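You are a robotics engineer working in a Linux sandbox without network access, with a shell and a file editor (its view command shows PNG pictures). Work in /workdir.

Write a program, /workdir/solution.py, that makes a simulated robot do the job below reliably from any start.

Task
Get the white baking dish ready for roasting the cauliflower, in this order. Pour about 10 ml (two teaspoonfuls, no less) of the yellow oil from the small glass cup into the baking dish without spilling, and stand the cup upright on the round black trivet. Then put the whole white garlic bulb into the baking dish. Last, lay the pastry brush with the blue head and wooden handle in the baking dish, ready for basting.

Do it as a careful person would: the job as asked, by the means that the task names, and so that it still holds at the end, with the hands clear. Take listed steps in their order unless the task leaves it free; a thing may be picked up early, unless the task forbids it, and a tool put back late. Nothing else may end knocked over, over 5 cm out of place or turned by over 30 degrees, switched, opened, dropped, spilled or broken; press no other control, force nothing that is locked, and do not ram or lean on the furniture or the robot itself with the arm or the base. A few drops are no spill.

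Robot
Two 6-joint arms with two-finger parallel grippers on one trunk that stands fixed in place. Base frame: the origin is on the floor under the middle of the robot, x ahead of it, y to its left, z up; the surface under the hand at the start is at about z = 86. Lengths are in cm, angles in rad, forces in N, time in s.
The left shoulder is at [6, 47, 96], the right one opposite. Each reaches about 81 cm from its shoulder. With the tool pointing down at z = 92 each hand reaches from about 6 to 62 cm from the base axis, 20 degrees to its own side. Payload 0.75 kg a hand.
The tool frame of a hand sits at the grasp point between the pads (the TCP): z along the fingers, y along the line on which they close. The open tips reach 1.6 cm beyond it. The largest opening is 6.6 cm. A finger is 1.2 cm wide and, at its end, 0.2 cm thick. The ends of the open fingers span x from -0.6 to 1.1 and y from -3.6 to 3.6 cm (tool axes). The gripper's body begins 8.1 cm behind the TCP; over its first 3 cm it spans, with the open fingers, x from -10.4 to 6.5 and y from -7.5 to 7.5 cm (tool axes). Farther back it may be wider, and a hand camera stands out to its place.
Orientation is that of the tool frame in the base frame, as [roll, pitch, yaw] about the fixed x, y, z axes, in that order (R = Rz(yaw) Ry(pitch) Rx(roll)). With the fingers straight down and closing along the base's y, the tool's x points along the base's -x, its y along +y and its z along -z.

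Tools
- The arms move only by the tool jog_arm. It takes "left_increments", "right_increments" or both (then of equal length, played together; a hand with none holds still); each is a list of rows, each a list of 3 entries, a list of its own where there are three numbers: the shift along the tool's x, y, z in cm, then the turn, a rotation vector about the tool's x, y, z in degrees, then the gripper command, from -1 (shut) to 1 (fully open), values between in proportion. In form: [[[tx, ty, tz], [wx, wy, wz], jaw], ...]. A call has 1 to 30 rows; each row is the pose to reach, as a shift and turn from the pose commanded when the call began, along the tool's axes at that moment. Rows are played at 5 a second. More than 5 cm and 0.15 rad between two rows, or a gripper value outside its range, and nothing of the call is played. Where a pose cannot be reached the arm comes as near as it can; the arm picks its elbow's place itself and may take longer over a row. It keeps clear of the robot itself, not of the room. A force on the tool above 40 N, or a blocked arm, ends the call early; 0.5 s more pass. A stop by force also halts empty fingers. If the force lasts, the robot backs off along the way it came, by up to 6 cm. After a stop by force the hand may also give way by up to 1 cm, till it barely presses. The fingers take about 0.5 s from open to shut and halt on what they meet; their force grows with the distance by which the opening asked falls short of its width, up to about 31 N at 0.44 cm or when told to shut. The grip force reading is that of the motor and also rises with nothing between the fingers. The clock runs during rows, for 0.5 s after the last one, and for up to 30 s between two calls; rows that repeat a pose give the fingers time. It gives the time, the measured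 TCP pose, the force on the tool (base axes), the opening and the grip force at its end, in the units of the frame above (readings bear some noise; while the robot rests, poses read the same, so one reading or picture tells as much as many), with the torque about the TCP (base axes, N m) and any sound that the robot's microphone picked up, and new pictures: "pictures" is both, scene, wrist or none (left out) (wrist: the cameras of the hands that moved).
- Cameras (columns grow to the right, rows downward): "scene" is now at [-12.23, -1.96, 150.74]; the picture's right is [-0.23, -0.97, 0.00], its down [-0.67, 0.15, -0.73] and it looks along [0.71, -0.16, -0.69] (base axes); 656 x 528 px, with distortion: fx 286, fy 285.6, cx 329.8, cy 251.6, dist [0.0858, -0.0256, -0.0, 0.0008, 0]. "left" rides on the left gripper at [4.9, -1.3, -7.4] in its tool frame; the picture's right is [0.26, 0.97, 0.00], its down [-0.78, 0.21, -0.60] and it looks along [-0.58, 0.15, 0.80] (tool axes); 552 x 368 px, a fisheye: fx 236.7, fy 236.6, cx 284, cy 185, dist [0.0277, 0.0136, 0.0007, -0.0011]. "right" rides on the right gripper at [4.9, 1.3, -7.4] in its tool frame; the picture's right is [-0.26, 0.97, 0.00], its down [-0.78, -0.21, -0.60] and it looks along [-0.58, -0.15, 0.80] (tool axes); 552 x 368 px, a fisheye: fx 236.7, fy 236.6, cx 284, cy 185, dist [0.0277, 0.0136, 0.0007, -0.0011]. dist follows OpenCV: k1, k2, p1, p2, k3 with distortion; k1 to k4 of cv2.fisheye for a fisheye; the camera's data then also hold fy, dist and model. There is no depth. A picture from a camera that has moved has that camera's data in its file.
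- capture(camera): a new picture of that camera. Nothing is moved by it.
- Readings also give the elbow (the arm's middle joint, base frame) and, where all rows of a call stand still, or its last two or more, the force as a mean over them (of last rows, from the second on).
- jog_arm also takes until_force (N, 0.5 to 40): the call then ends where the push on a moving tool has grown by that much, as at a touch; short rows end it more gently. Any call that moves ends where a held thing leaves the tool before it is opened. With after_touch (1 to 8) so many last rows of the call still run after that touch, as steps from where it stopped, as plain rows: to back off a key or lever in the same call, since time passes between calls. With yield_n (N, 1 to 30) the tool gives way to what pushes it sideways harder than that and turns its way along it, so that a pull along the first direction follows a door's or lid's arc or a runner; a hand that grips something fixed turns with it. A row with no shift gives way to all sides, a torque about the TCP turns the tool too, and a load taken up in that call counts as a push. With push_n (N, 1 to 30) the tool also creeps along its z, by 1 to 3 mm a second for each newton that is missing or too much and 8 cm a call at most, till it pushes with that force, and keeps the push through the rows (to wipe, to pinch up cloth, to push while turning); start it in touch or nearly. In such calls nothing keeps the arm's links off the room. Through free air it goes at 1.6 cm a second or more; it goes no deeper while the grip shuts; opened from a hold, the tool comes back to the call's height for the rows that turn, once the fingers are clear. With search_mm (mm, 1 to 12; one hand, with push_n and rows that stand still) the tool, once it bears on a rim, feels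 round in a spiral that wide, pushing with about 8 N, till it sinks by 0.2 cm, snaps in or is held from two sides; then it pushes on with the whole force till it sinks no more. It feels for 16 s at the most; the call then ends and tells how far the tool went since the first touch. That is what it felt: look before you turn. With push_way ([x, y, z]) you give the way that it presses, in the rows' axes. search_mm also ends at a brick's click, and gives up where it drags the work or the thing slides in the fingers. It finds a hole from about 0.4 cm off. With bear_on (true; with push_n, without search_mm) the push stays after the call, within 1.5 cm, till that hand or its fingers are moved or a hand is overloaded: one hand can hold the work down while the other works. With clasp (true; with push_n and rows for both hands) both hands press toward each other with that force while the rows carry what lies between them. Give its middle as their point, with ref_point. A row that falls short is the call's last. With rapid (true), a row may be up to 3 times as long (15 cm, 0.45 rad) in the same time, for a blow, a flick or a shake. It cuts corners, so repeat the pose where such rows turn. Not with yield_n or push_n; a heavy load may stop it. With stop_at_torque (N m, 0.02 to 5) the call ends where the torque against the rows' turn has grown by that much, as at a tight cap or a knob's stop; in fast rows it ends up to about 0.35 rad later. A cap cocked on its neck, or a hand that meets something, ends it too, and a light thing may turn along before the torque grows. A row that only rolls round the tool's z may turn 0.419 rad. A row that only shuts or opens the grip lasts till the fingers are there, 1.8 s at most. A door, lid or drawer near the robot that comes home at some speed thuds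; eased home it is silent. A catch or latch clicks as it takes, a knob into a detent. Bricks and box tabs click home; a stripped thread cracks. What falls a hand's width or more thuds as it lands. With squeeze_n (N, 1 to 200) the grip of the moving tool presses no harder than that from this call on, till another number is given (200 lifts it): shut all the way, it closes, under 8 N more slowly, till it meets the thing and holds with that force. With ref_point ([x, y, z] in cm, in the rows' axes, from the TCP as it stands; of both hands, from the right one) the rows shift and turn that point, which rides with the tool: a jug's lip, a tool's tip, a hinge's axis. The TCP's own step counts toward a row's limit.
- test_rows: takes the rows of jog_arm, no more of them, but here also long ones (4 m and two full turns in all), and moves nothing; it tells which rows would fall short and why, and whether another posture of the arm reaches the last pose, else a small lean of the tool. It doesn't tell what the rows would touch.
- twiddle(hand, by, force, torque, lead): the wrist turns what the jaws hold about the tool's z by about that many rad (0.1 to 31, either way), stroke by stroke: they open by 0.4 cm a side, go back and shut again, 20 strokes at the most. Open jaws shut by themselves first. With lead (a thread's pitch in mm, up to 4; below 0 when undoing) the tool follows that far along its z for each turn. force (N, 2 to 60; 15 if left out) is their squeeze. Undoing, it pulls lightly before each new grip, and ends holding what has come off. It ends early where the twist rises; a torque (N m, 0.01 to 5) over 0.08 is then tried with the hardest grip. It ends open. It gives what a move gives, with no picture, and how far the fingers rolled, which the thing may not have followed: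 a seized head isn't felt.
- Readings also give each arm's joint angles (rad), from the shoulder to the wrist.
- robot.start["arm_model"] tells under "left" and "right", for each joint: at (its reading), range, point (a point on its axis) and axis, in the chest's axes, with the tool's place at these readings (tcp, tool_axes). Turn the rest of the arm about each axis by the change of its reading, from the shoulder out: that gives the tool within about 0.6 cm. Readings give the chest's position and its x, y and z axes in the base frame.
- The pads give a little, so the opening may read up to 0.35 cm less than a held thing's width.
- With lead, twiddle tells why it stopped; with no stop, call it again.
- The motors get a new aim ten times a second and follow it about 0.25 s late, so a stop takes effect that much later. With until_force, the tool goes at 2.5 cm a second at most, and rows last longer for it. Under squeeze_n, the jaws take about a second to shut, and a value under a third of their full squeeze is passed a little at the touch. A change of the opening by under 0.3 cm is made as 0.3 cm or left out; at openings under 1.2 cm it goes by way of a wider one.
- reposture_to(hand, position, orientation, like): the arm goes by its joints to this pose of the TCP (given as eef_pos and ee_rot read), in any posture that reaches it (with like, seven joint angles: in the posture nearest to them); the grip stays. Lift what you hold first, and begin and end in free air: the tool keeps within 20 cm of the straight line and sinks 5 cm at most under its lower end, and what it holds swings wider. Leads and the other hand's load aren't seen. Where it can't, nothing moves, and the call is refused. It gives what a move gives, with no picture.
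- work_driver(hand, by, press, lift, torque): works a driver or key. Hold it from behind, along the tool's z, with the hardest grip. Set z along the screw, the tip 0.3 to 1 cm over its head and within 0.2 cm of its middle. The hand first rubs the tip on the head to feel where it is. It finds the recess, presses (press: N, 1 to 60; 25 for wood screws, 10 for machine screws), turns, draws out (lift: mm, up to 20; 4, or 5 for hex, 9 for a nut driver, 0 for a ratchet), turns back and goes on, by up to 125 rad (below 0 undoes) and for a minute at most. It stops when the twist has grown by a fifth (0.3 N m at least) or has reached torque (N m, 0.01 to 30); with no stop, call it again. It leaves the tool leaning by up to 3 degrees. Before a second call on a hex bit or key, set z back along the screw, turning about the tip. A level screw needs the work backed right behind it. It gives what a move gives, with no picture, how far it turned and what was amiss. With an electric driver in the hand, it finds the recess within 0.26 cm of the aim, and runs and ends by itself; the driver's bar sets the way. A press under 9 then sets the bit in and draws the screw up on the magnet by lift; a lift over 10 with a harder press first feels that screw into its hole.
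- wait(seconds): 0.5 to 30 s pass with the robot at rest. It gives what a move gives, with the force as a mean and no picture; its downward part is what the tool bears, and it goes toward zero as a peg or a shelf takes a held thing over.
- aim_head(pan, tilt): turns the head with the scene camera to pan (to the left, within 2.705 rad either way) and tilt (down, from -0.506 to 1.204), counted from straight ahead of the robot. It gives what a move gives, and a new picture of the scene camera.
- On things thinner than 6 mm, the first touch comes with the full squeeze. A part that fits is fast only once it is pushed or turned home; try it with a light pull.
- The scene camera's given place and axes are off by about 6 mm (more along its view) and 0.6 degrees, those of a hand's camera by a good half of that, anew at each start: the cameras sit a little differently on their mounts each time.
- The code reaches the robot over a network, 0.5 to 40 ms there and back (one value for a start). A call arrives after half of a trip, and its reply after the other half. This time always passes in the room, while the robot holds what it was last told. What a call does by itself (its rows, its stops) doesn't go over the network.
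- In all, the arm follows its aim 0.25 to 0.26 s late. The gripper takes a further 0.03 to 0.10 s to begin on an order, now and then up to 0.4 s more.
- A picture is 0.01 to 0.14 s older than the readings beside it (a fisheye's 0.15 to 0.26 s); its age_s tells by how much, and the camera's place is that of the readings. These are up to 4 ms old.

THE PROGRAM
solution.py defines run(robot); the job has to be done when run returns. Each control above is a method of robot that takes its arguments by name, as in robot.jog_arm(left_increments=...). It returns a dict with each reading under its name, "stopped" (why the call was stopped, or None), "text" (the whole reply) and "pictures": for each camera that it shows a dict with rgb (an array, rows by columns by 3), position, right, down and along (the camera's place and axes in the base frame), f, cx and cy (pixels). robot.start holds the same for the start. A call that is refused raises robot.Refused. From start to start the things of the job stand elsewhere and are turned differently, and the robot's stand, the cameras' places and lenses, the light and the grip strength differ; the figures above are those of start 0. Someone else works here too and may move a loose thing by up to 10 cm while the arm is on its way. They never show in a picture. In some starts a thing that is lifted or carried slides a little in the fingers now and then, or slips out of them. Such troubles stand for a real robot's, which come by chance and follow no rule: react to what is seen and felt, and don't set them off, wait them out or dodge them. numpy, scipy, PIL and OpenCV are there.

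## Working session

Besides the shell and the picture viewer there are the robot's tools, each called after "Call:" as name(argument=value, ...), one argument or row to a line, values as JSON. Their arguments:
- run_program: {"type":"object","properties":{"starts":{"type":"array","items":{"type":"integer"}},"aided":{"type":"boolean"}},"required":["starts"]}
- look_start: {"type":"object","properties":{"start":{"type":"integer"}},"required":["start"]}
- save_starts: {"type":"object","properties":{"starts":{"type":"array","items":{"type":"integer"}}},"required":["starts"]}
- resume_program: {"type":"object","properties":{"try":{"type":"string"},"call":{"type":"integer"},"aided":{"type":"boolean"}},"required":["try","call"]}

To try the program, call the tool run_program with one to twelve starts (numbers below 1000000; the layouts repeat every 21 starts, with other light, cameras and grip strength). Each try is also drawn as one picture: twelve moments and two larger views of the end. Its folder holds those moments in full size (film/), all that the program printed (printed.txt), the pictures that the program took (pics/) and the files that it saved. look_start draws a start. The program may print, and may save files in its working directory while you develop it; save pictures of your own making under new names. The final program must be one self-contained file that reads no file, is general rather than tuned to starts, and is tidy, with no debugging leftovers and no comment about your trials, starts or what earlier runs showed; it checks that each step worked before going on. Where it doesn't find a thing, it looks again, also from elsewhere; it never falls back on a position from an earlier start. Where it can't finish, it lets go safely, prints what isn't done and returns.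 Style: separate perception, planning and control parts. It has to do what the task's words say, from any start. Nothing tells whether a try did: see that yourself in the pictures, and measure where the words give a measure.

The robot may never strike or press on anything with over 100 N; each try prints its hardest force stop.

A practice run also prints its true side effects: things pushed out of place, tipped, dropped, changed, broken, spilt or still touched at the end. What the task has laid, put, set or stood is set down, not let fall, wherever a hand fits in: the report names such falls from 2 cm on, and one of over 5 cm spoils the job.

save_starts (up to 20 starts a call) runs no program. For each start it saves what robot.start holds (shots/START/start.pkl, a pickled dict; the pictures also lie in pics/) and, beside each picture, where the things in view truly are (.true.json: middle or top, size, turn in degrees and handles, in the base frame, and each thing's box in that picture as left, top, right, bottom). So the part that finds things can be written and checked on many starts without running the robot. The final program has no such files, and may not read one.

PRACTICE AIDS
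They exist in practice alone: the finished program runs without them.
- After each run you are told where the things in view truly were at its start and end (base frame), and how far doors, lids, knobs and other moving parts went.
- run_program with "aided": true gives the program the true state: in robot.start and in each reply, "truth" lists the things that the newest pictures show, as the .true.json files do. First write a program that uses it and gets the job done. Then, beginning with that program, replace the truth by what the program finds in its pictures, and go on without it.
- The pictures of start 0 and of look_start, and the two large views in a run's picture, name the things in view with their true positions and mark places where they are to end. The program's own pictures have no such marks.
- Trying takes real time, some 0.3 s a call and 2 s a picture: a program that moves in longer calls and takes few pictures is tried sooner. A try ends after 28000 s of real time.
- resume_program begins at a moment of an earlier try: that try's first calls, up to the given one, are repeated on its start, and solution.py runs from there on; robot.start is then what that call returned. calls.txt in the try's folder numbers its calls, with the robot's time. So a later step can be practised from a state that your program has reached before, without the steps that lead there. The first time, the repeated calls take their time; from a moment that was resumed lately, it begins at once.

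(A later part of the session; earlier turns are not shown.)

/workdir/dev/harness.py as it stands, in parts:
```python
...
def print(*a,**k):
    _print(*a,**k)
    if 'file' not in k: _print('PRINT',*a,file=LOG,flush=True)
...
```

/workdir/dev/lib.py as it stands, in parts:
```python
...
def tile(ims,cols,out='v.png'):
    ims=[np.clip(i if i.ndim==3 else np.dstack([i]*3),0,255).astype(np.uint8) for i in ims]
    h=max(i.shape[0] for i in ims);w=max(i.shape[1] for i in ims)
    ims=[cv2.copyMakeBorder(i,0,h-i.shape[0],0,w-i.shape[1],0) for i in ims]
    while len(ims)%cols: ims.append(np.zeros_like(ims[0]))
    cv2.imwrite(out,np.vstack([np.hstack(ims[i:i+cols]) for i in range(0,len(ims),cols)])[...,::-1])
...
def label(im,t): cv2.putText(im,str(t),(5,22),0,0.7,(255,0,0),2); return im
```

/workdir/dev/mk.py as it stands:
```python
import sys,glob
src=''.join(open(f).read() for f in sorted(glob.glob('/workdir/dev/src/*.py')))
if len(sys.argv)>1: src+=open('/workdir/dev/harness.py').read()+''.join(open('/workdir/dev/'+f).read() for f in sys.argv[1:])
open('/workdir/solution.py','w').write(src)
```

Call:
run_program(
  starts=[310014,310015,310016,310017,310018,310019,310020,310021,310022,777004,777011,777016],
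)

```text
start 310014: the program ran to its end; ended at 278 s after 172 calls; force stops 0; side effects: none; picture: runs/045_start310014/film.png
truly, at the start (base frame, cm): glass oil cup middle [73.1, -34.8, 88.2], turned -82.0 degrees; baking dish middle [42.5, -4.7, 88.7], turned 87.0 degrees; trivet middle [36.8, -45.4, 86.9], turned 167.0 degrees; garlic bulb middle [47.5, -28.1, 88.6], turned 145.0 degrees; pastry brush middle [45.6, 24.0, 86.6], turned -102.0 degrees; hot plate dial middle [64.4, 50.5, 89.2], turned to -0.0 degrees (shut 0.0, open -240.0); steel pot middle [78.5, 53.5, 99.9], turned -90.0 degrees; hot plate middle [78.4, 53.5, 89.7], turned -90.0 degrees
truly, at the end (base frame, cm): glass oil cup middle [37.3, -45.7, 90.0], turned -127.0 degrees; baking dish middle [42.5, -4.7, 88.7], turned 87.0 degrees; trivet middle [36.8, -45.4, 86.9], turned 167.0 degrees; garlic bulb middle [46.1, -10.4, 89.2], turned 163.0 degrees; pastry brush middle [38.5, -4.3, 87.2], turned -94.0 degrees; hot plate dial middle [64.4, 50.5, 89.2], turned to -0.0 degrees (shut 0.0, open -240.0); teaspoon middle [62.5, -63.0, 86.7], turned -86.0 degrees
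truly, parts that move: hot plate dial turns from 0 (shut) to -240 (open) degrees: -0 at the start, -0 to -0 on the way, -0 at the end
Poured about 11.0 ml.
Done.

start 310015: the program ran to its end; ended at 265 s after 156 calls; force stops 0; side effects: none; picture: runs/045_start310015/film.png
truly, at the start (base frame, cm): glass oil cup middle [74.8, -22.3, 88.2], turned 58.0 degrees; baking dish middle [38.0, -1.0, 88.7], turned -90.0 degrees; trivet middle [38.8, -41.4, 86.9], turned 154.0 degrees; garlic bulb middle [38.0, -24.3, 88.6], turned 13.0 degrees; pastry brush middle [48.7, 21.8, 86.6], turned 166.0 degrees; seasoning dish middle [58.2, -21.9, 87.2], turned -91.0 degrees; salt dish middle [59.0, 1.0, 87.2], turned -91.0 degrees; pepper dish middle [58.8, -9.8, 87.2], turned -90.0 degrees
truly, at the end (base frame, cm): glass oil cup middle [39.3, -41.0, 90.0], turned 95.0 degrees; baking dish middle [38.0, -1.0, 88.7], turned -90.0 degrees; trivet middle [38.8, -41.4, 86.9], turned 154.0 degrees; garlic bulb middle [41.3, -7.1, 89.2], turned 27.0 degrees; pastry brush middle [33.3, -0.8, 87.2], turned 88.0 degrees; hot plate dial middle [59.4, 55.5, 89.2], turned to -0.0 degrees (shut 0.0, open -240.0); teaspoon middle [57.5, -58.0, 86.7], turned -86.0 degrees; steel pot middle [73.5, 58.5, 99.9], turned -90.0 degrees; whisk middle [68.0, -71.5, 88.3], turned 2.0 degrees
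truly, parts that move: hot plate dial turns from 0 (shut) to -240 (open) degrees: -0 at the start, -0 to -0 on the way, -0 at the end
Poured about 11.2 ml.
Done.

start 310016: the program ran to its end; ended at 298 s after 175 calls; force stops 0; side effects: none; picture: runs/045_start310016/film.png
truly, at the start (base frame, cm): glass oil cup middle [79.3, -28.6, 88.2], turned 170.0 degrees; baking dish middle [43.0, -6.0, 88.7], turned -90.0 degrees; trivet middle [55.8, -42.8, 86.9], turned 82.0 degrees; garlic bulb middle [34.0, -36.9, 88.6], turned -95.0 degrees; pastry brush middle [37.1, 20.7, 86.6], turned -38.0 degrees; hot plate dial middle [64.4, 50.5, 89.2], turned to -0.0 degrees (shut 0.0, open -240.0)
truly, at the end (base frame, cm): glass oil cup middle [56.1, -43.0, 90.0], turned 139.0 degrees; baking dish middle [43.0, -6.0, 88.7], turned -90.0 degrees; trivet middle [55.8, -42.8, 86.9], turned 82.0 degrees; garlic bulb middle [47.0, -11.5, 89.2], turned -74.0 degrees; pastry brush middle [39.0, -6.2, 87.2], turned -90.0 degrees; hot plate dial middle [64.4, 50.5, 89.2], turned to -0.0 degrees (shut 0.0, open -240.0); teaspoon middle [62.5, -63.0, 86.7], turned -86.0 degrees
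truly, parts that move: hot plate dial turns from 0 (shut) to -240 (open) degrees: -0 at the start, -0 to -0 on the way, -0 at the end
Setback: the right hand lost what it held.
Poured about 11.6 ml.
Done.

start 310017: the program ran to its end; ended at 274 s after 171 calls; force stops 0; side effects: none; picture: runs/045_start310017/film.png
truly, at the start (base frame, cm): glass oil cup middle [66.6, -20.1, 88.2], turned 88.0 degrees; baking dish middle [37.3, -4.0, 88.7], turned -179.0 degrees; trivet middle [32.9, -43.5, 86.9], turned -135.0 degrees; garlic bulb middle [33.4, -24.8, 88.6], turned 71.0 degrees; pastry brush middle [39.1, 24.6, 86.6], turned 133.0 degrees; salt dish middle [59.0, 1.0, 87.2], turned -91.0 degrees; pepper dish middle [58.8, -9.8, 87.2], turned -90.0 degrees; seasoning dish middle [58.2, -21.8, 87.2], turned -91.0 degrees
truly, at the end (base frame, cm): glass oil cup middle [33.4, -43.8, 90.0], turned 28.0 degrees; baking dish middle [37.3, -4.0, 88.7], turned -179.0 degrees; trivet middle [32.9, -43.5, 86.9], turned -134.0 degrees; garlic bulb middle [31.3, -7.3, 89.2], turned 94.0 degrees; pastry brush middle [37.5, 0.4, 87.2], turned 0.0 degrees; hot plate dial middle [59.4, 55.5, 89.2], turned to -0.0 degrees (shut 0.0, open -240.0); teaspoon middle [57.5, -58.0, 86.7], turned -86.0 degrees; steel pot middle [73.5, 58.5, 99.9], turned -90.0 degrees; whisk middle [68.0, -71.5, 88.3], turned 2.0 degrees; hot plate middle [73.4, 58.5, 89.7], turned -90.0 degrees
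truly, parts that move: hot plate dial turns from 0 (shut) to -240 (open) degrees: -0 at the start, -0 to -0 on the way, -0 at the end
Poured about 11.4 ml.
Done.

start 310018: the program ran to its end; ended at 258 s after 154 calls; force stops 0; side effects: none; picture: runs/045_start310018/film.png
truly, at the start (base frame, cm): glass oil cup middle [69.1, -18.2, 88.2], turned -83.0 degrees; baking dish middle [37.0, 3.0, 88.7], turned -83.0 degrees; trivet middle [31.5, -34.7, 86.9], turned -12.0 degrees; garlic bulb middle [32.3, -18.6, 88.6], turned -110.0 degrees; pastry brush middle [35.1, 34.5, 86.6], turned 74.0 degrees; salt dish middle [59.0, 6.0, 87.2], turned -91.0 degrees; pepper dish middle [58.8, -4.8, 87.2], turned -90.0 degrees; teaspoon middle [57.5, -53.0, 86.7], turned -86.0 degrees
truly, at the end (base frame, cm): glass oil cup middle [31.9, -34.8, 90.0], turned -137.0 degrees; baking dish middle [37.0, 3.0, 88.7], turned -83.0 degrees; trivet middle [31.5, -34.7, 86.9], turned -12.0 degrees; garlic bulb middle [41.1, -2.6, 89.2], turned -105.0 degrees; pastry brush middle [32.4, 2.3, 87.2], turned 96.0 degrees; hot plate dial middle [59.4, 60.5, 89.2], turned to -0.0 degrees (shut 0.0, open -240.0); teaspoon middle [57.5, -53.0, 86.7], turned -86.0 degrees; whisk middle [68.0, -66.5, 88.3], turned 2.0 degrees; steel pot middle [73.5, 63.5, 99.9], turned -90.0 degrees
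truly, parts that move: hot plate dial turns from 0 (shut) to -240 (open) degrees: -0 at the start, -0 to -0 on the way, -0 at the end
Poured about 10.9 ml.
Done.

start 310019: the program ran to its end; ended at 272 s after 171 calls; force stops 0; side effects: none; picture: runs/045_start310019/film.png
truly, at the start (base frame, cm): glass oil cup middle [69.6, -21.9, 88.2], turned 53.0 degrees; baking dish middle [36.2, 0.2, 88.7], turned -106.0 degrees; trivet middle [32.3, -42.0, 86.9], turned -128.0 degrees; garlic bulb middle [42.5, -23.4, 88.6], turned -31.0 degrees; pastry brush middle [37.6, 25.2, 86.6], turned -176.0 degrees; hot plate dial middle [59.4, 55.5, 89.2], turned to -0.0 degrees (shut 0.0, open -240.0); seasoning dish middle [58.2, -21.8, 87.2], turned -91.0 degrees; steel pot middle [73.5, 58.5, 99.9], turned -90.0 degrees; pepper dish middle [58.8, -9.8, 87.2], turned -90.0 degrees; hot plate middle [73.4, 58.5, 89.7], turned -90.0 degrees
truly, at the end (base frame, cm): glass oil cup middle [32.6, -42.2, 90.0], turned -9.0 degrees; baking dish middle [36.2, 0.2, 88.7], turned -106.0 degrees; trivet middle [32.3, -42.0, 86.9], turned -128.0 degrees; garlic bulb middle [37.6, -6.6, 89.2], turned -12.0 degrees; pastry brush middle [31.7, 1.1, 87.2], turned 72.0 degrees; hot plate dial middle [59.4, 55.5, 89.2], turned to -0.0 degrees (shut 0.0, open -240.0); teaspoon middle [57.5, -58.0, 86.7], turned -86.0 degrees; steel pot middle [73.5, 58.5, 99.9], turned -90.0 degrees; whisk middle [68.0, -71.5, 88.3], turned 2.0 degrees
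truly, parts that move: hot plate dial turns from 0 (shut) to -240 (open) degrees: -0 at the start, -0 to -0 on the way, -0 at the end
Poured about 11.3 ml.
Done.

start 310020: the program ran to its end; ended at 258 s after 152 calls; force stops 0; side effects: none; picture: runs/045_start310020/film.png
truly, at the start (base frame, cm): glass oil cup middle [79.2, -24.2, 88.2], turned -17.0 degrees; baking dish middle [39.2, -10.1, 88.7], turned 99.0 degrees; trivet middle [59.8, -42.4, 86.9], turned -84.0 degrees; garlic bulb middle [42.3, -36.9, 88.6], turned 171.0 degrees; pastry brush middle [50.9, 26.5, 86.6], turned 103.0 degrees; hot plate dial middle [64.4, 50.5, 89.2], turned to -0.0 degrees (shut 0.0, open -240.0); seasoning dish middle [63.2, -26.8, 87.2], turned -91.0 degrees; steel pot middle [78.5, 53.5, 99.9], turned -90.0 degrees; pepper dish middle [63.8, -14.8, 87.2], turned -90.0 degrees; hot plate middle [78.4, 53.5, 89.7], turned -90.0 degrees
truly, at the end (base frame, cm): glass oil cup middle [58.7, -42.0, 90.0], turned -31.0 degrees; baking dish middle [39.2, -10.1, 88.7], turned 99.0 degrees; trivet middle [59.8, -42.4, 86.9], turned -84.0 degrees; garlic bulb middle [43.4, -15.5, 89.2], turned -164.0 degrees; pastry brush middle [34.9, -10.9, 87.2], turned 98.0 degrees; hot plate dial middle [64.4, 50.5, 89.2], turned to -0.0 degrees (shut 0.0, open -240.0); teaspoon middle [62.5, -63.0, 86.7], turned -86.0 degrees
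truly, parts that move: hot plate dial turns from 0 (shut) to -240 (open) degrees: -0 at the start, -0 to -0 on the way, -0 at the end
Poured about 11.0 ml.
Done.

start 310021: the program ran to its end; ended at 262 s after 164 calls; force stops 0; side effects: none; picture: runs/045_start310021/film.png
truly, at the start (base frame, cm): glass oil cup middle [68.0, -27.0, 88.2], turned -26.0 degrees; baking dish middle [38.6, -11.2, 88.7], turned 1.0 degrees; trivet middle [40.0, -48.2, 86.9], turned -26.0 degrees; garlic bulb middle [29.5, -28.8, 88.6], turned 69.0 degrees; pastry brush middle [51.3, 18.1, 86.6], turned 171.0 degrees; hot plate dial middle [59.4, 50.5, 89.2], turned to -0.0 degrees (shut 0.0, open -240.0); seasoning dish middle [58.2, -26.8, 87.2], turned -91.0 degrees; steel pot middle [73.5, 53.5, 99.9], turned -90.0 degrees; pepper dish middle [58.8, -14.8, 87.2], turned -90.0 degrees; hot plate middle [73.4, 53.5, 89.7], turned -90.0 degrees; salt dish middle [59.0, -4.0, 87.2], turned -91.0 degrees
truly, at the end (base frame, cm): glass oil cup middle [40.5, -48.1, 90.0], turned -41.0 degrees; baking dish middle [38.5, -11.1, 88.7], turned 1.0 degrees; trivet middle [40.0, -48.2, 86.9], turned -27.0 degrees; garlic bulb middle [32.6, -14.3, 89.2], turned 83.0 degrees; pastry brush middle [38.4, -6.8, 87.2], turned 179.0 degrees; hot plate dial middle [59.4, 50.5, 89.2], turned to -0.0 degrees (shut 0.0, open -240.0); teaspoon middle [57.5, -63.0, 86.7], turned -86.0 degrees; steel pot middle [73.5, 53.5, 99.9], turned -90.0 degrees
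truly, parts that move: hot plate dial turns from 0 (shut) to -240 (open) degrees: -0 at the start, -0 to -0 on the way, -0 at the end
Poured about 11.9 ml.
Done.

start 310022: the program ran to its end; ended at 267 s after 161 calls; force stops 0; side effects: none; picture: runs/045_start310022/film.png
truly, at the start (base frame, cm): glass oil cup middle [67.1, -15.8, 88.2], turned 178.0 degrees; baking dish middle [36.3, 2.3, 88.7], turned -167.0 degrees; trivet middle [48.9, -36.4, 86.9], turned 173.0 degrees; garlic bulb middle [30.0, -20.8, 88.6], turned -27.0 degrees; pastry brush middle [48.2, 24.9, 86.6], turned -8.0 degrees; seasoning dish middle [58.2, -21.8, 87.2], turned -91.0 degrees; pepper dish middle [58.8, -9.8, 87.2], turned -90.0 degrees; salt dish middle [59.0, 1.0, 87.2], turned -91.0 degrees
truly, at the end (base frame, cm): glass oil cup middle [49.2, -36.2, 90.0], turned 172.0 degrees; baking dish middle [36.3, 2.3, 88.7], turned -167.0 degrees; trivet middle [48.9, -36.4, 86.9], turned 173.0 degrees; garlic bulb middle [31.2, -1.9, 89.2], turned -14.0 degrees; pastry brush middle [35.2, 6.6, 87.2], turned 12.0 degrees; hot plate dial middle [59.4, 55.5, 89.2], turned to -0.0 degrees (shut 0.0, open -240.0); teaspoon middle [57.5, -58.0, 86.7], turned -86.0 degrees; steel pot middle [73.5, 58.5, 99.9], turned -90.0 degrees; whisk middle [68.0, -71.5, 88.3], turned 2.0 degrees
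truly, parts that move: hot plate dial turns from 0 (shut) to -240 (open) degrees: -0 at the start, -0 to -0 on the way, -0 at the end
Poured about 11.1 ml.
Done.

start 777004: the program ran to its end; ended at 286 s after 163 calls; force stops 0; side effects: none; picture: runs/045_start777004/film.png
truly, at the start (base frame, cm): glass oil cup middle [74.1, -18.3, 88.2], turned 173.0 degrees; baking dish middle [35.5, 10.4, 88.7], turned -174.0 degrees; trivet middle [36.5, -36.1, 86.9], turned 33.0 degrees; garlic bulb middle [35.8, -16.8, 88.6], turned -123.0 degrees; pastry brush middle [47.6, 36.7, 86.6], turned 139.0 degrees; seasoning dish middle [58.2, -16.8, 87.2], turned -91.0 degrees; salt dish middle [59.0, 6.0, 87.2], turned -91.0 degrees; pepper dish middle [58.8, -4.8, 87.2], turned -90.0 degrees
truly, at the end (base frame, cm): glass oil cup middle [36.7, -35.8, 90.0], turned 106.0 degrees; baking dish middle [40.4, 11.8, 88.7], turned -174.0 degrees; trivet middle [36.5, -36.1, 86.9], turned 33.0 degrees; garlic bulb middle [34.9, 7.6, 89.2], turned -107.0 degrees; pastry brush middle [39.6, 15.5, 87.2], turned 5.0 degrees; teaspoon middle [57.5, -53.0, 86.7], turned -86.0 degrees; hot plate dial middle [59.4, 60.5, 89.2], turned to -0.0 degrees (shut 0.0, open -240.0); whisk middle [68.0, -66.5, 88.3], turned 2.0 degrees; steel pot middle [73.5, 63.5, 99.9], turned -90.0 degrees
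truly, parts that move: hot plate dial turns from 0 (shut) to -240 (open) degrees: -0 at the start, -0 to -0 on the way, -0 at the end
Poured about 11.0 ml.
Done.

start 777011: the program ran to its end; ended at 296 s after 164 calls; force stops 0; side effects: none; picture: runs/045_start777011/film.png
truly, at the start (base frame, cm): glass oil cup middle [68.4, -10.6, 88.2], turned -23.0 degrees; baking dish middle [40.8, 11.9, 88.7], turned -89.0 degrees; trivet middle [38.9, -30.5, 86.9], turned -87.0 degrees; garlic bulb middle [30.7, -11.4, 88.6], turned 26.0 degrees; pastry brush middle [36.7, 36.1, 86.6], turned 2.0 degrees; salt dish middle [59.0, 11.0, 87.2], turned -91.0 degrees; teaspoon middle [57.5, -48.0, 86.7], turned -86.0 degrees; pepper dish middle [58.8, 0.2, 87.2], turned -90.0 degrees
truly, at the end (base frame, cm): glass oil cup middle [39.2, -30.8, 90.0], turned -56.0 degrees; baking dish middle [40.8, 11.9, 88.7], turned -89.0 degrees; trivet middle [38.9, -30.5, 86.9], turned -87.0 degrees; garlic bulb middle [37.9, 6.0, 89.2], turned 31.0 degrees; pastry brush middle [45.1, 10.8, 87.2], turned 93.0 degrees; teaspoon middle [57.5, -48.0, 86.7], turned -86.0 degrees; hot plate dial middle [59.4, 65.5, 89.2], turned to -0.0 degrees (shut 0.0, open -240.0); whisk middle [68.0, -61.5, 88.3], turned 2.0 degrees
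truly, parts that move: hot plate dial turns from 0 (shut) to -240 (open) degrees: -0 at the start, -0 to -0 on the way, -0 at the end
Poured about 12.9 ml.
Done.

start 777016: the program ran to its end; ended at 267 s after 163 calls; force stops 0; side effects: none; picture: runs/045_start777016/film.png
truly, at the start (base frame, cm): glass oil cup middle [69.1, -18.2, 88.2], turned -83.0 degrees; baking dish middle [37.0, 3.0, 88.7], turned -83.0 degrees; trivet middle [31.5, -34.7, 86.9], turned -12.0 degrees; garlic bulb middle [32.3, -18.6, 88.6], turned -110.0 degrees; pastry brush middle [35.1, 34.5, 86.6], turned 74.0 degrees; salt dish middle [59.0, 6.0, 87.2], turned -91.0 degrees; pepper dish middle [58.8, -4.8, 87.2], turned -90.0 degrees; teaspoon middle [57.5, -53.0, 86.7], turned -86.0 degrees
truly, at the end (base frame, cm): glass oil cup middle [32.2, -34.8, 90.0], turned -140.0 degrees; baking dish middle [37.0, 3.0, 88.7], turned -83.0 degrees; trivet middle [31.5, -34.7, 86.9], turned -12.0 degrees; garlic bulb middle [41.0, -2.6, 89.2], turned -105.0 degrees; pastry brush middle [32.6, 2.1, 87.2], turned 97.0 degrees; hot plate dial middle [59.4, 60.5, 89.2], turned to -0.0 degrees (shut 0.0, open -240.0); teaspoon middle [57.5, -53.0, 86.7], turned -86.0 degrees; whisk middle [68.0, -66.5, 88.3], turned 2.0 degrees; steel pot middle [73.5, 63.5, 99.9], turned -90.0 degrees
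truly, parts that move: hot plate dial turns from 0 (shut) to -240 (open) degrees: -0 at the start, -0 to -0 on the way, -0 at the end
Poured about 13.0 ml.
Done.
```

```bash
cd /workdir; ls runs/044_start310002 runs/044_start310002/film; ls runs/044_start310002/pics | tail -8; head -5 runs/044_start310002/calls.txt | cut -c1-200; cat dev/sil2.py | head -70
```

```text
runs/044_start310002:
calls.txt
film
film.png
pics
printed.txt
solution.py

runs/044_start310002/film:
00_0s.png
01_14s.png
02_50s.png
03_71s.png
04_111s.png
05_124s.png
06_151s.png
07_181s.png
08_219s.png
09_233s.png
10_269s.png
11_269s.png
164_left.json
164_left.png
170_scene.json
170_scene.png
177_scene.json
177_scene.png
178_scene.json
178_scene.png
1 3.2 s jog_arm
2 7.1 s jog_arm
3 8.2 s aim_head
4 8.2 s capture
5 10.7 s jog_arm
from sil import *
def load(run):
    S={v[4]:v for v in survey(run)}; out=[]
    F=[f for f in finds(run) if f[0]=='measure_puddle']
    for k in range(0,len(F),3):
        f=F[k+2]; c=S[f[1]][2]; cup=Pose(*f[4][1]); tilt=math.degrees(math.acos(cup.axes[2,2]))
        if tilt<20: break
        c.Y=c.yellow; c.G=blurred(c.rgb[...,:2].mean(2),0.7); c.B=blurred(c.rgb[...,2],0.7); c.rgb=c.rgb.astype(np.uint8)
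        out.append([c,cup,tilt,None,[x[5] for x in F[k:k+3]]])
    return out
def edge_points(c,S,cup,level,reach):
    Q=c.project(body(S,cup,level)); H=Q[ConvexHull(Q).vertices]; H=np.r_[H,H[:1]]; s=np.r_[0,np.cumsum(np.linalg.norm(np.diff(H,axis=0),axis=1))]
    t=np.linspace(0,s[-1],120,endpoint=False); P=np.stack([np.interp(t,s,H[:,k]) for k in (0,1)],1); T=np.roll(P,-1,0)-np.roll(P,1,0); T/=np.linalg.norm(T,axis=1,keepdims=True); N=np.c_[T[:,1],-T[:,0]]
    o=np.arange(-reach-3,reach+3.01,0.25); X=(P[:,None]+N[:,None]*o[:,None]).astype(np.float32)
    Y,G,B=(cv2.remap(i,X[...,0],X[...,1],cv2.INTER_LINEAR) for i in (c.Y,c.G,c.B)); white=np.percentile(c.G[c.covered(cup.place(cup_surface(1.5)))],80)
    ok=(Y[:,:-24]>0.5)&(Y[:,:-24]-Y[:,24:]>0.3)&(G[:,24:]>0.68*white)&(G[:,18:-6]>0.6*white)
    st=(B[:,16:-8]-B[:,8:-16])*ok; i=st.argmax(1); good=st.max(1)>0.12*white
    return (P+N*o[i+12][:,None])[good]
def fit(D,p=P0,free=False):
    n=len(D); S=shape(p); x=np.r_[np.zeros(5),p,[level0(S,d[1],min(25,25-(d[2]-45)*1.3))-d[1].position[2] for d in D]]
    def parts(x):
        S=shape(x[5:12]); return S,[d[1].nudged(np.r_[x[:5],0]) for d in D]
    def prior(x): return np.r_[x[:3]/0.1,x[3:5]/0.02,(x[5:12]-p)/0.05]
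    def res(x):
        S,C=parts(x); return [dist(d[0],S,cup,cup.position[2]+l,d[3]) for d,cup,l in zip(D,C,x[12:])]
    for it,reach in enumerate((14,10,6,4,3,3)):
        S,C=parts(x)
        for d,cup,l in zip(D,C,x[12:]): d[3]=edge_points(d[0],S,cup,cup.position[2]+l,reach)
        R=res(x); r=np.concatenate(R); J=np.zeros((len(r),len(x))); own=np.concatenate([[k]*len(a) for k,a in enumerate(R)]).astype(int)
        for j in range(12 if free else 5):
            e=np.zeros(len(x)); e[j]=0.004 if j in(3,4) else 0.02; J[:,j]=(np.concatenate(res(x+e))-r)/e[j]
        e=np.zeros(len(x)); e[12:]=0.02; J[np.arange(len(r)),12+own]=(np.concatenate(res(x+e))-r)/0.02
        JP=np.zeros((12,len(x))); JP[:,:12]=np.diag(1/np.r_[[.1]*3,.02,.02,[.05]*7]); dx=np.zeros(len(x))
        for _ in range(8):
            w=1/np.sqrt(1+((r+J@dx)/(reach/5))**2)*0.5
            dx=np.linalg.lstsq(np.r_[J*w[:,None],JP,0.3*np.eye(len(x))],-np.r_[r*w,prior(x),np.zeros(len(x))],rcond=None)[0]
        x=x+dx
    S,C=parts(x)
    return x,np.array([volume(S,cup,cup.position[2]+l) for cup,l in zip(C,x[12:])]),np.median(np.abs(np.concatenate(res(x)))),S,C
P1=np.load('p1.npy') if os.path.exists('p1.npy') else np.array([4.0,2.2,2.5,2.95,3.32,3.58,3.75])
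def one(a):
    run,free=a; D=load(run)
    if not D: return None
    x,V,rms,S,C=fit(D,P1,free); return run,x,V,rms,[d[2] for d in D],[d[4] for d in D],open(f'/workdir/runs/{run}/printed.txt').read().split()[2:3]
if __name__=='__main__':
    from multiprocessing import Pool
    free=sys.argv[1]=='free'
    with Pool(2) as p: A=[a for a in p.map(one,[(r,free) for x in sys.argv[2:] for r in runs(x)]) if a]
    for run,x,V,rms,T,M,pr in A:
        V0=V[1:5].mean(); print(run[:3],run[9:],'%.2f'%rms,'V0 %.1f'%V0,(V[:5]-V0).round(1),'|',' '.join(f'{t:.0f}:{V0-v:.1f}({m[0] or 0:.1f})' for t,v,m in list(zip(T,V,M))[-5:]),'said',*pr)
    pickle.dump(A,open('sil.pkl','wb'))
    if free: p=np.median([a[1][5:12] for a in A],0); print(p); np.save('p1.npy',p)
```

View /workdir/runs/045_start310016/film.png

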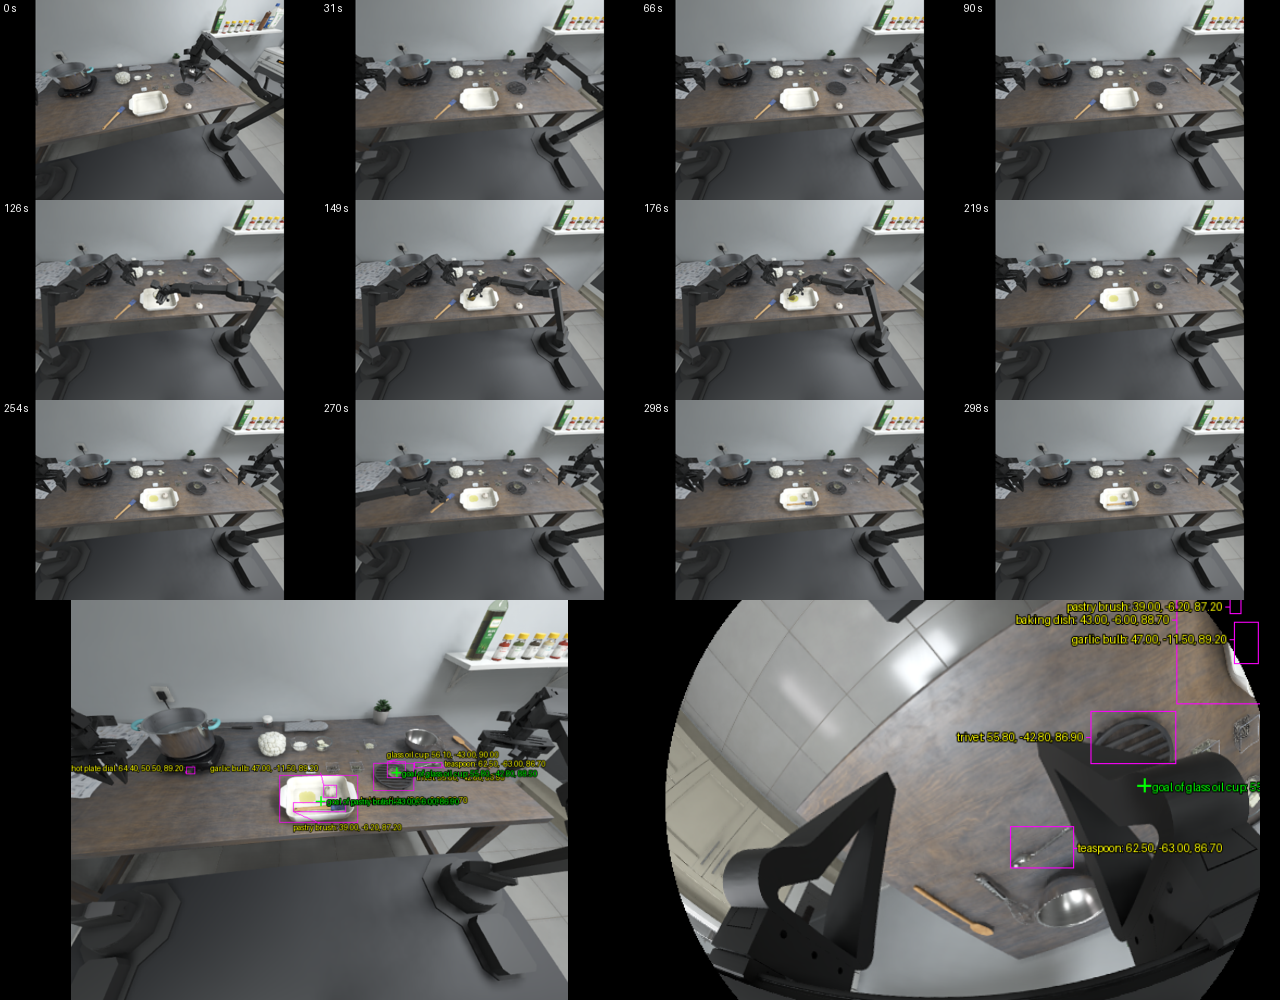

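```bash
cd /workdir; sed -n 34,82p runs/045_start310016/calls.txt | tr '\n' ';'; echo; ls runs/045_start310016/pics | grep png | tr '\n' ' '; cat runs/045_start310016/printed.txt; echo; cat runs/045_start777004/printed.txt; ls runs/045_start777004/pics | grep scene.png | tr '\n' ' '
```

```text
34 54.4 s jog_arm;35 65.5 s capture;36 65.8 s capture;37 65.9 s capture;38 70.1 s jog_arm;39 70.2 s capture;40 73.0 s jog_arm;41 73.0 s capture;42 75.0 s jog_arm;43 75.0 s capture;44 77.2 s jog_arm;45 79.6 s jog_arm;46 82.6 s jog_arm;47 85.1 s jog_arm;48 89.7 s jog_arm;49 89.7 s capture;50 90.0 s capture;51 90.1 s capture;52 94.3 s jog_arm;53 94.3 s capture;54 97.0 s jog_arm;55 98.4 s jog_arm;56 98.4 s capture;57 100.4 s jog_arm;58 100.5 s capture;59 102.7 s jog_arm;60 105.8 s jog_arm;61 109.2 s jog_arm;62 109.2 s capture;63 115.5 s jog_arm;64 115.5 s capture;65 118.2 s jog_arm;66 119.5 s jog_arm;67 120.9 s jog_arm;68 125.5 s jog_arm;69 125.5 s capture;70 125.9 s capture;71 128.7 s jog_arm;72 130.9 s jog_arm;73 134.6 s jog_arm;74 134.7 s capture;75 134.9 s capture;76 135.2 s capture;77 139.2 s jog_arm;78 139.2 s capture;79 139.5 s capture;80 139.8 s capture;81 143.8 s jog_arm;82 143.8 s capture;
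000_left.png 000_right.png 000_scene.png 003_scene.png 004_scene.png 006_left.png 009_left.png 011_left.png 014_left.png 016_left.png 019_left.png 023_right.png 025_right.png 028_right.png 030_right.png 033_right.png 035_right.png 038_right.png 040_right.png 043_scene.png 044_scene.png 045_scene.png 047_right.png 050_right.png 052_right.png 060_scene.png 061_scene.png 062_scene.png 064_right.png 068_right.png 070_right.png 076_right.png 079_right.png 085_scene.png 086_right.png 091_left.png 092_scene.png 093_right.png 095_left.png 096_scene.png 097_right.png 099_left.png 100_scene.png 101_right.png 103_left.png 104_scene.png 105_right.png 107_left.png 108_scene.png 109_right.png 111_left.png 112_scene.png 113_right.png 115_left.png 116_scene.png 117_right.png 119_left.png 120_scene.png 121_right.png 123_left.png 124_scene.png 125_right.png 127_left.png 128_scene.png 129_right.png 135_scene.png 136_right.png 138_right.png 140_scene.png 148_scene.png 150_right.png 152_scene.png 153_scene.png 155_right.png 157_right.png 160_right.png 166_scene.png 173_scene.png 174_scene.png 175_scene.png 176_scene.png 179_left.png 181_left.png 187_scene.png 189_scene.png 197_scene.png 198_scene.png Setback: the right hand lost what it held.
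Poured about 11.6 ml.
Done.

Poured about 11.0 ml.
Done.
000_scene.png 004_scene.png 005_scene.png 044_scene.png 045_scene.png 046_scene.png 067_scene.png 074_scene.png 078_scene.png 082_scene.png 086_scene.png 090_scene.png 094_scene.png 098_scene.png 102_scene.png 106_scene.png 110_scene.png 114_scene.png 121_scene.png 126_scene.png 134_scene.png 138_scene.png 139_scene.png 152_scene.png 159_scene.png 160_scene.png 161_scene.png 162_scene.png 176_scene.png 184_scene.png 185_scene.png 
```

```bash
cd /workdir/dev; python - <<'E'
from lib import *
r='/workdir/runs/045_start310016/pics/'
tile([label(cv2.imread(r+f'{n:03d}_right.png')[...,::-1].copy(),n) for n in (47,50,52,64,68,70,76,79,86)],3)
E
```

```text
(no output)
```

View /workdir/dev/v.png

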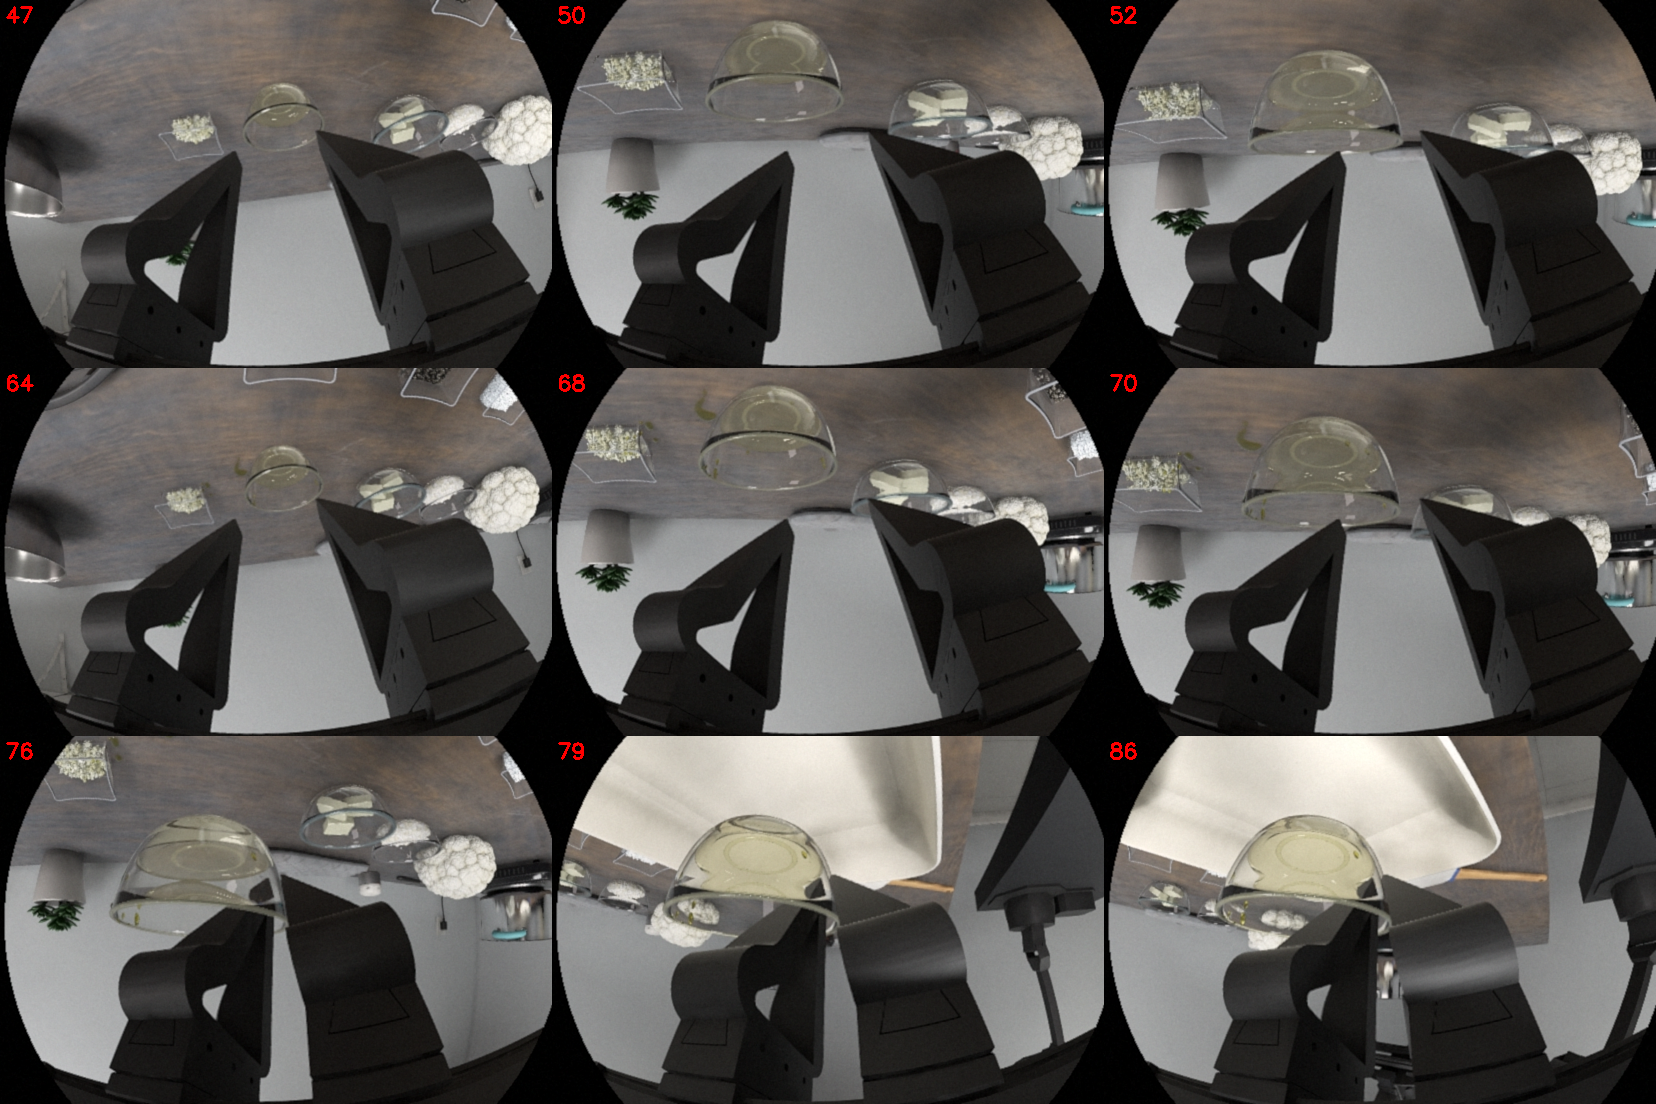

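```bash
cd /workdir/dev; cp ../solution.py final_045.py; python mk.py x_none.py; ls x_*.py
```

```text
x_f0.py
x_f1.py
x_flow.py
x_flow2.py
x_none.py
x_p1.py
x_plan.py
x_pour.py
x_spill.py
x_state.py
x_survey.py
```

Call:
run_program(
  starts=[310016,777004],
  aided=true,
)

```text
start 310016: the program ran to its end; ended at 264 s after 155 calls; force stops 0; side effects: none; picture: runs/046_start310016/film.png
truly, at the start (base frame, cm): glass oil cup middle [79.3, -28.6, 88.2], turned 170.0 degrees; baking dish middle [43.0, -6.0, 88.7], turned -90.0 degrees; trivet middle [55.8, -42.8, 86.9], turned 82.0 degrees; garlic bulb middle [34.0, -36.9, 88.6], turned -95.0 degrees; pastry brush middle [37.1, 20.7, 86.6], turned -38.0 degrees; hot plate dial middle [64.4, 50.5, 89.2], turned to -0.0 degrees (shut 0.0, open -240.0)
truly, at the end (base frame, cm): glass oil cup middle [56.3, -42.6, 90.0], turned 163.0 degrees; baking dish middle [43.0, -6.0, 88.7], turned -90.0 degrees; trivet middle [55.8, -42.8, 86.9], turned 82.0 degrees; garlic bulb middle [47.1, -11.6, 89.2], turned -74.0 degrees; pastry brush middle [39.1, -5.5, 87.2], turned -89.0 degrees; hot plate dial middle [64.4, 50.5, 89.2], turned to -0.0 degrees (shut 0.0, open -240.0); teaspoon middle [62.5, -63.0, 86.7], turned -86.0 degrees
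truly, parts that move: hot plate dial turns from 0 (shut) to -240 (open) degrees: -0 at the start, -0 to -0 on the way, -0 at the end
Poured about 11.6 ml.
Done.

start 777004: the program ran to its end; ended at 308 s after 175 calls; force stops 0; side effects: none; picture: runs/046_start777004/film.png
truly, at the start (base frame, cm): glass oil cup middle [74.1, -18.3, 88.2], turned 173.0 degrees; baking dish middle [35.5, 10.4, 88.7], turned -174.0 degrees; trivet middle [36.5, -36.1, 86.9], turned 33.0 degrees; garlic bulb middle [35.8, -16.8, 88.6], turned -123.0 degrees; pastry brush middle [47.6, 36.7, 86.6], turned 139.0 degrees; seasoning dish middle [58.2, -16.8, 87.2], turned -91.0 degrees; salt dish middle [59.0, 6.0, 87.2], turned -91.0 degrees; pepper dish middle [58.8, -4.8, 87.2], turned -90.0 degrees
truly, at the end (base frame, cm): glass oil cup middle [36.7, -35.5, 90.0], turned -133.0 degrees; baking dish middle [35.5, 10.4, 88.7], turned -174.0 degrees; trivet middle [36.5, -36.1, 86.9], turned 33.0 degrees; garlic bulb middle [30.5, 6.2, 89.2], turned -104.0 degrees; pastry brush middle [34.8, 14.3, 87.2], turned 5.0 degrees; teaspoon middle [57.5, -53.0, 86.7], turned -86.0 degrees; hot plate dial middle [59.4, 60.5, 89.2], turned to -0.0 degrees (shut 0.0, open -240.0); whisk middle [68.0, -66.5, 88.3], turned 2.0 degrees; steel pot middle [73.5, 63.5, 99.9], turned -90.0 degrees
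truly, parts that move: hot plate dial turns from 0 (shut) to -240 (open) degrees: -0 at the start, -0 to -0 on the way, -0 at the end
Poured about 11.7 ml.
Setback: the brush is no longer where it was.
Done.
```

```bash
cd /workdir; cat > solution.py <<'E'
def run(robot):
    s=robot.start
    print({k:s[k] for k in ('time_s','right_eef_pos','right_ee_rot','right_gripper_width','right_grip_force','right_contact_force','stopped') if k in s})
    print(s.get('text','')[:300])
    r=robot.capture(camera='right')
    print([t for t in r.get('truth',[]) if 'cup' in t['name']])
    raise SystemExit
E
grep -n "take " -B3 -A4 runs/046_start310016/log.txt | head -9 | cut -c1-160
```

```text
26-#42 t77.8 r [ 77.1 -26.3  91.8] err [ 0.  -0.   0.2] [ 0. -0. -0.] q [ 0.7  0.3  0.5 -0.5] w 3.8 
27-    find_cup w [ 80.02 -27.87  90.21] yaw 0 tilt 0.0 q0.56 0.0s | true ([79.3, -28.6, 88.2], 170.0, 0) 
28-#44 t80.0 r [ 78.  -25.8  89.7] err [ 0.  -0.2  0. ] [ 0.  0. -0.] q [ 0.6  0.3  0.5 -0.5] w 3.8 
29:    take 0.6 32.8
30-#46 t85.7 r [ 75.8 -26.8  99. ] err [0.1 0.1 0.1] [0. 0. 0.] q [ 0.7  0.2  0.6 -0.5] w 0.59 
31-    find_held_cup w [ 77.53 -29.65  99.61] yaw 31 tilt 9.1 q0.00 0.5s | true ([76.9, -30.4, 97.6], 143.0, 9) 
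32-#48 t92.3 r [38.  -5.3 97.4] err [ 0.  -0.2 -0.1] [-1. -1. -0.] q [ 1.8  0.7  0.5 -1.1] w 0.59 
33-    find_held_cup w [41.38 -6.32 97.78] yaw 77 tilt 0.9 q0.00 0.5s | true ([40.7, -6.9, 95.9], -170.0, 1) 
--
```

Call:
resume_program(
  try="045_start310016",
  call=45,
  aided=true,
)

```text
start 310016: the program ran to its end; ended at 80 s after 1 calls; force stops 0; side effects: oil cup is still touched; picture: runs/047_start310016/film.png
truly, at the start (base frame, cm): glass oil cup middle [79.3, -28.6, 88.2], turned 170.0 degrees; baking dish middle [43.0, -6.0, 88.7], turned -90.0 degrees; trivet middle [55.8, -42.8, 86.9], turned 82.0 degrees; garlic bulb middle [34.0, -36.9, 88.6], turned -95.0 degrees; pastry brush middle [37.1, 20.7, 86.6], turned -38.0 degrees; hot plate dial middle [64.4, 50.5, 89.2], turned to -0.0 degrees (shut 0.0, open -240.0)
truly, at the end (base frame, cm): glass oil cup middle [79.0, -29.6, 88.4], turned 140.0 degrees; baking dish middle [43.0, -6.0, 88.7], turned -90.0 degrees; trivet middle [55.8, -42.8, 86.9], turned 82.0 degrees; garlic bulb middle [34.0, -36.9, 88.6], turned -95.0 degrees; pastry brush middle [37.1, 20.7, 86.6], turned -38.0 degrees; garlic dish middle [82.6, -38.7, 87.2], turned -93.0 degrees; seasoning dish middle [63.2, -26.8, 87.2], turned -91.0 degrees; butter pat middle [83.2, -13.5, 87.6]; butter bowl middle [83.0, -11.9, 88.1], turned -90.0 degrees; butter pat middle [85.4, -11.1, 88.2]; pepper dish middle [63.8, -14.8, 87.2], turned -90.0 degrees; salt dish middle [64.0, -4.0, 87.2], turned -91.0 degrees; parmesan bowl middle [84.0, 0.7, 88.2], turned -90.0 degrees; oven glove middle [107.1, -3.9, 87.4], turned -88.0 degrees; small mixing bowl middle [77.5, -63.5, 89.9], turned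 -90.0 degrees; hot plate dial middle [64.4, 50.5, 89.2], turned to -0.0 degrees (shut 0.0, open -240.0)
truly, parts that move: hot plate dial turns from 0 (shut) to -240 (open) degrees: -0 at the start, -0 to -0 on the way, -0 at the end
{'time_s': 79.6, 'right_eef_pos': [77.32, -25.8, 89.15], 'right_ee_rot': [-2.825, 0.864, -2.335], 'right_gripper_width': 0.57, 'right_grip_force': 32.6, 'right_contact_force': [-11.0, -2.1, 4.6], 'stopped': None}
time_s: 79.6
left_eef_pos: [33.74, 49.43, 112.53]
left_ee_rot: [-3.136, 0.019, -3.054]
left_contact_force: [2.2, 0.4, 0.2]
left_mean force: [2.8, 0.26, 0.23]
left_torque: [0.04, -0.02, 0.01]
left_gripper_width: 6.6
left_grip_force: 0.1
left_joint angles: [-0.093, -0.258, 0.0, 1.628, 0.007, 1.754, -0
[{'name': 'glass oil cup', 'centre': [79.0, -29.6, 88.4], 'size': [8.0, 8.0, 4.4], 'yaw': 140.0, 'tilt': 9, 'foot_top_z': [85.4, 91.5]}]
```

Call:
resume_program(
  try="045_start310016",
  call=46,
  aided=true,
)

```text
start 310016: the program ran to its end; ended at 83 s after 1 calls; force stops 0; side effects: oil cup is still touched; picture: runs/048_start310016/film.png
truly, at the start (base frame, cm): glass oil cup middle [79.3, -28.6, 88.2], turned 170.0 degrees; baking dish middle [43.0, -6.0, 88.7], turned -90.0 degrees; trivet middle [55.8, -42.8, 86.9], turned 82.0 degrees; garlic bulb middle [34.0, -36.9, 88.6], turned -95.0 degrees; pastry brush middle [37.1, 20.7, 86.6], turned -38.0 degrees; hot plate dial middle [64.4, 50.5, 89.2], turned to -0.0 degrees (shut 0.0, open -240.0)
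truly, at the end (base frame, cm): glass oil cup middle [76.9, -30.5, 97.9], turned 140.0 degrees; baking dish middle [43.0, -6.0, 88.7], turned -90.0 degrees; trivet middle [55.8, -42.8, 86.9], turned 82.0 degrees; garlic bulb middle [34.0, -36.9, 88.6], turned -95.0 degrees; pastry brush middle [37.1, 20.7, 86.6], turned -38.0 degrees; seasoning dish middle [63.2, -26.8, 87.2], turned -91.0 degrees; garlic dish middle [82.6, -38.7, 87.2], turned -93.0 degrees; butter pat middle [83.2, -13.5, 87.6]; butter bowl middle [83.0, -11.9, 88.1], turned -90.0 degrees; pepper dish middle [63.8, -14.8, 87.2], turned -90.0 degrees; butter pat middle [81.9, -10.7, 87.1]; butter pat middle [85.4, -11.1, 88.2]; salt dish middle [64.0, -4.0, 87.2], turned -91.0 degrees; parmesan bowl middle [84.0, 0.7, 88.2], turned -90.0 degrees; small mixing bowl middle [77.5, -63.5, 89.9], turned -90.0 degrees; hot plate dial middle [64.4, 50.5, 89.2], turned to -0.0 degrees (shut 0.0, open -240.0)
truly, parts that move: hot plate dial turns from 0 (shut) to -240 (open) degrees: -0 at the start, -0 to -0 on the way, -0 at the end
{'time_s': 82.9, 'right_eef_pos': [75.15, -26.77, 98.68], 'right_ee_rot': [-2.825, 0.871, -2.332], 'right_gripper_width': 0.56, 'right_grip_force': 32.6, 'right_contact_force': [35.0, 9.1, 0.6], 'stopped': None}
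time_s: 82.9
left_eef_pos: [33.74, 49.43, 112.54]
left_ee_rot: [-3.136, 0.019, -3.054]
left_contact_force: [2.0, 0.4, 0.2]
left_mean force: [2.68, 0.35, 0.07]
left_torque: [0.04, -0.02, 0.01]
left_gripper_width: 6.6
left_grip_force: 0.1
left_joint angles: [-0.093, -0.26, 0.0, 1.628, 0.007, 1.754, -0
[{'name': 'glass oil cup', 'centre': [76.9, -30.5, 97.9], 'size': [8.0, 8.0, 4.4], 'yaw': 140.0, 'tilt': 9, 'foot_top_z': [94.9, 101.0]}]
```

```bash
cd /workdir/dev; python mk.py; cmp ../solution.py final_045.py && echo same; python - <<'E'
from lib import *
r='/workdir/runs/045_start777004/pics/'
tile([label(cv2.resize(cv2.imread(r+f'{n:03d}_scene.png')[150:350,130:480,::-1],None,fx=1.3,fy=1.3),n) for n in (5,44,46,67,74,114,121,134,139,152,160,185)],4)
E
```

```text
same
```

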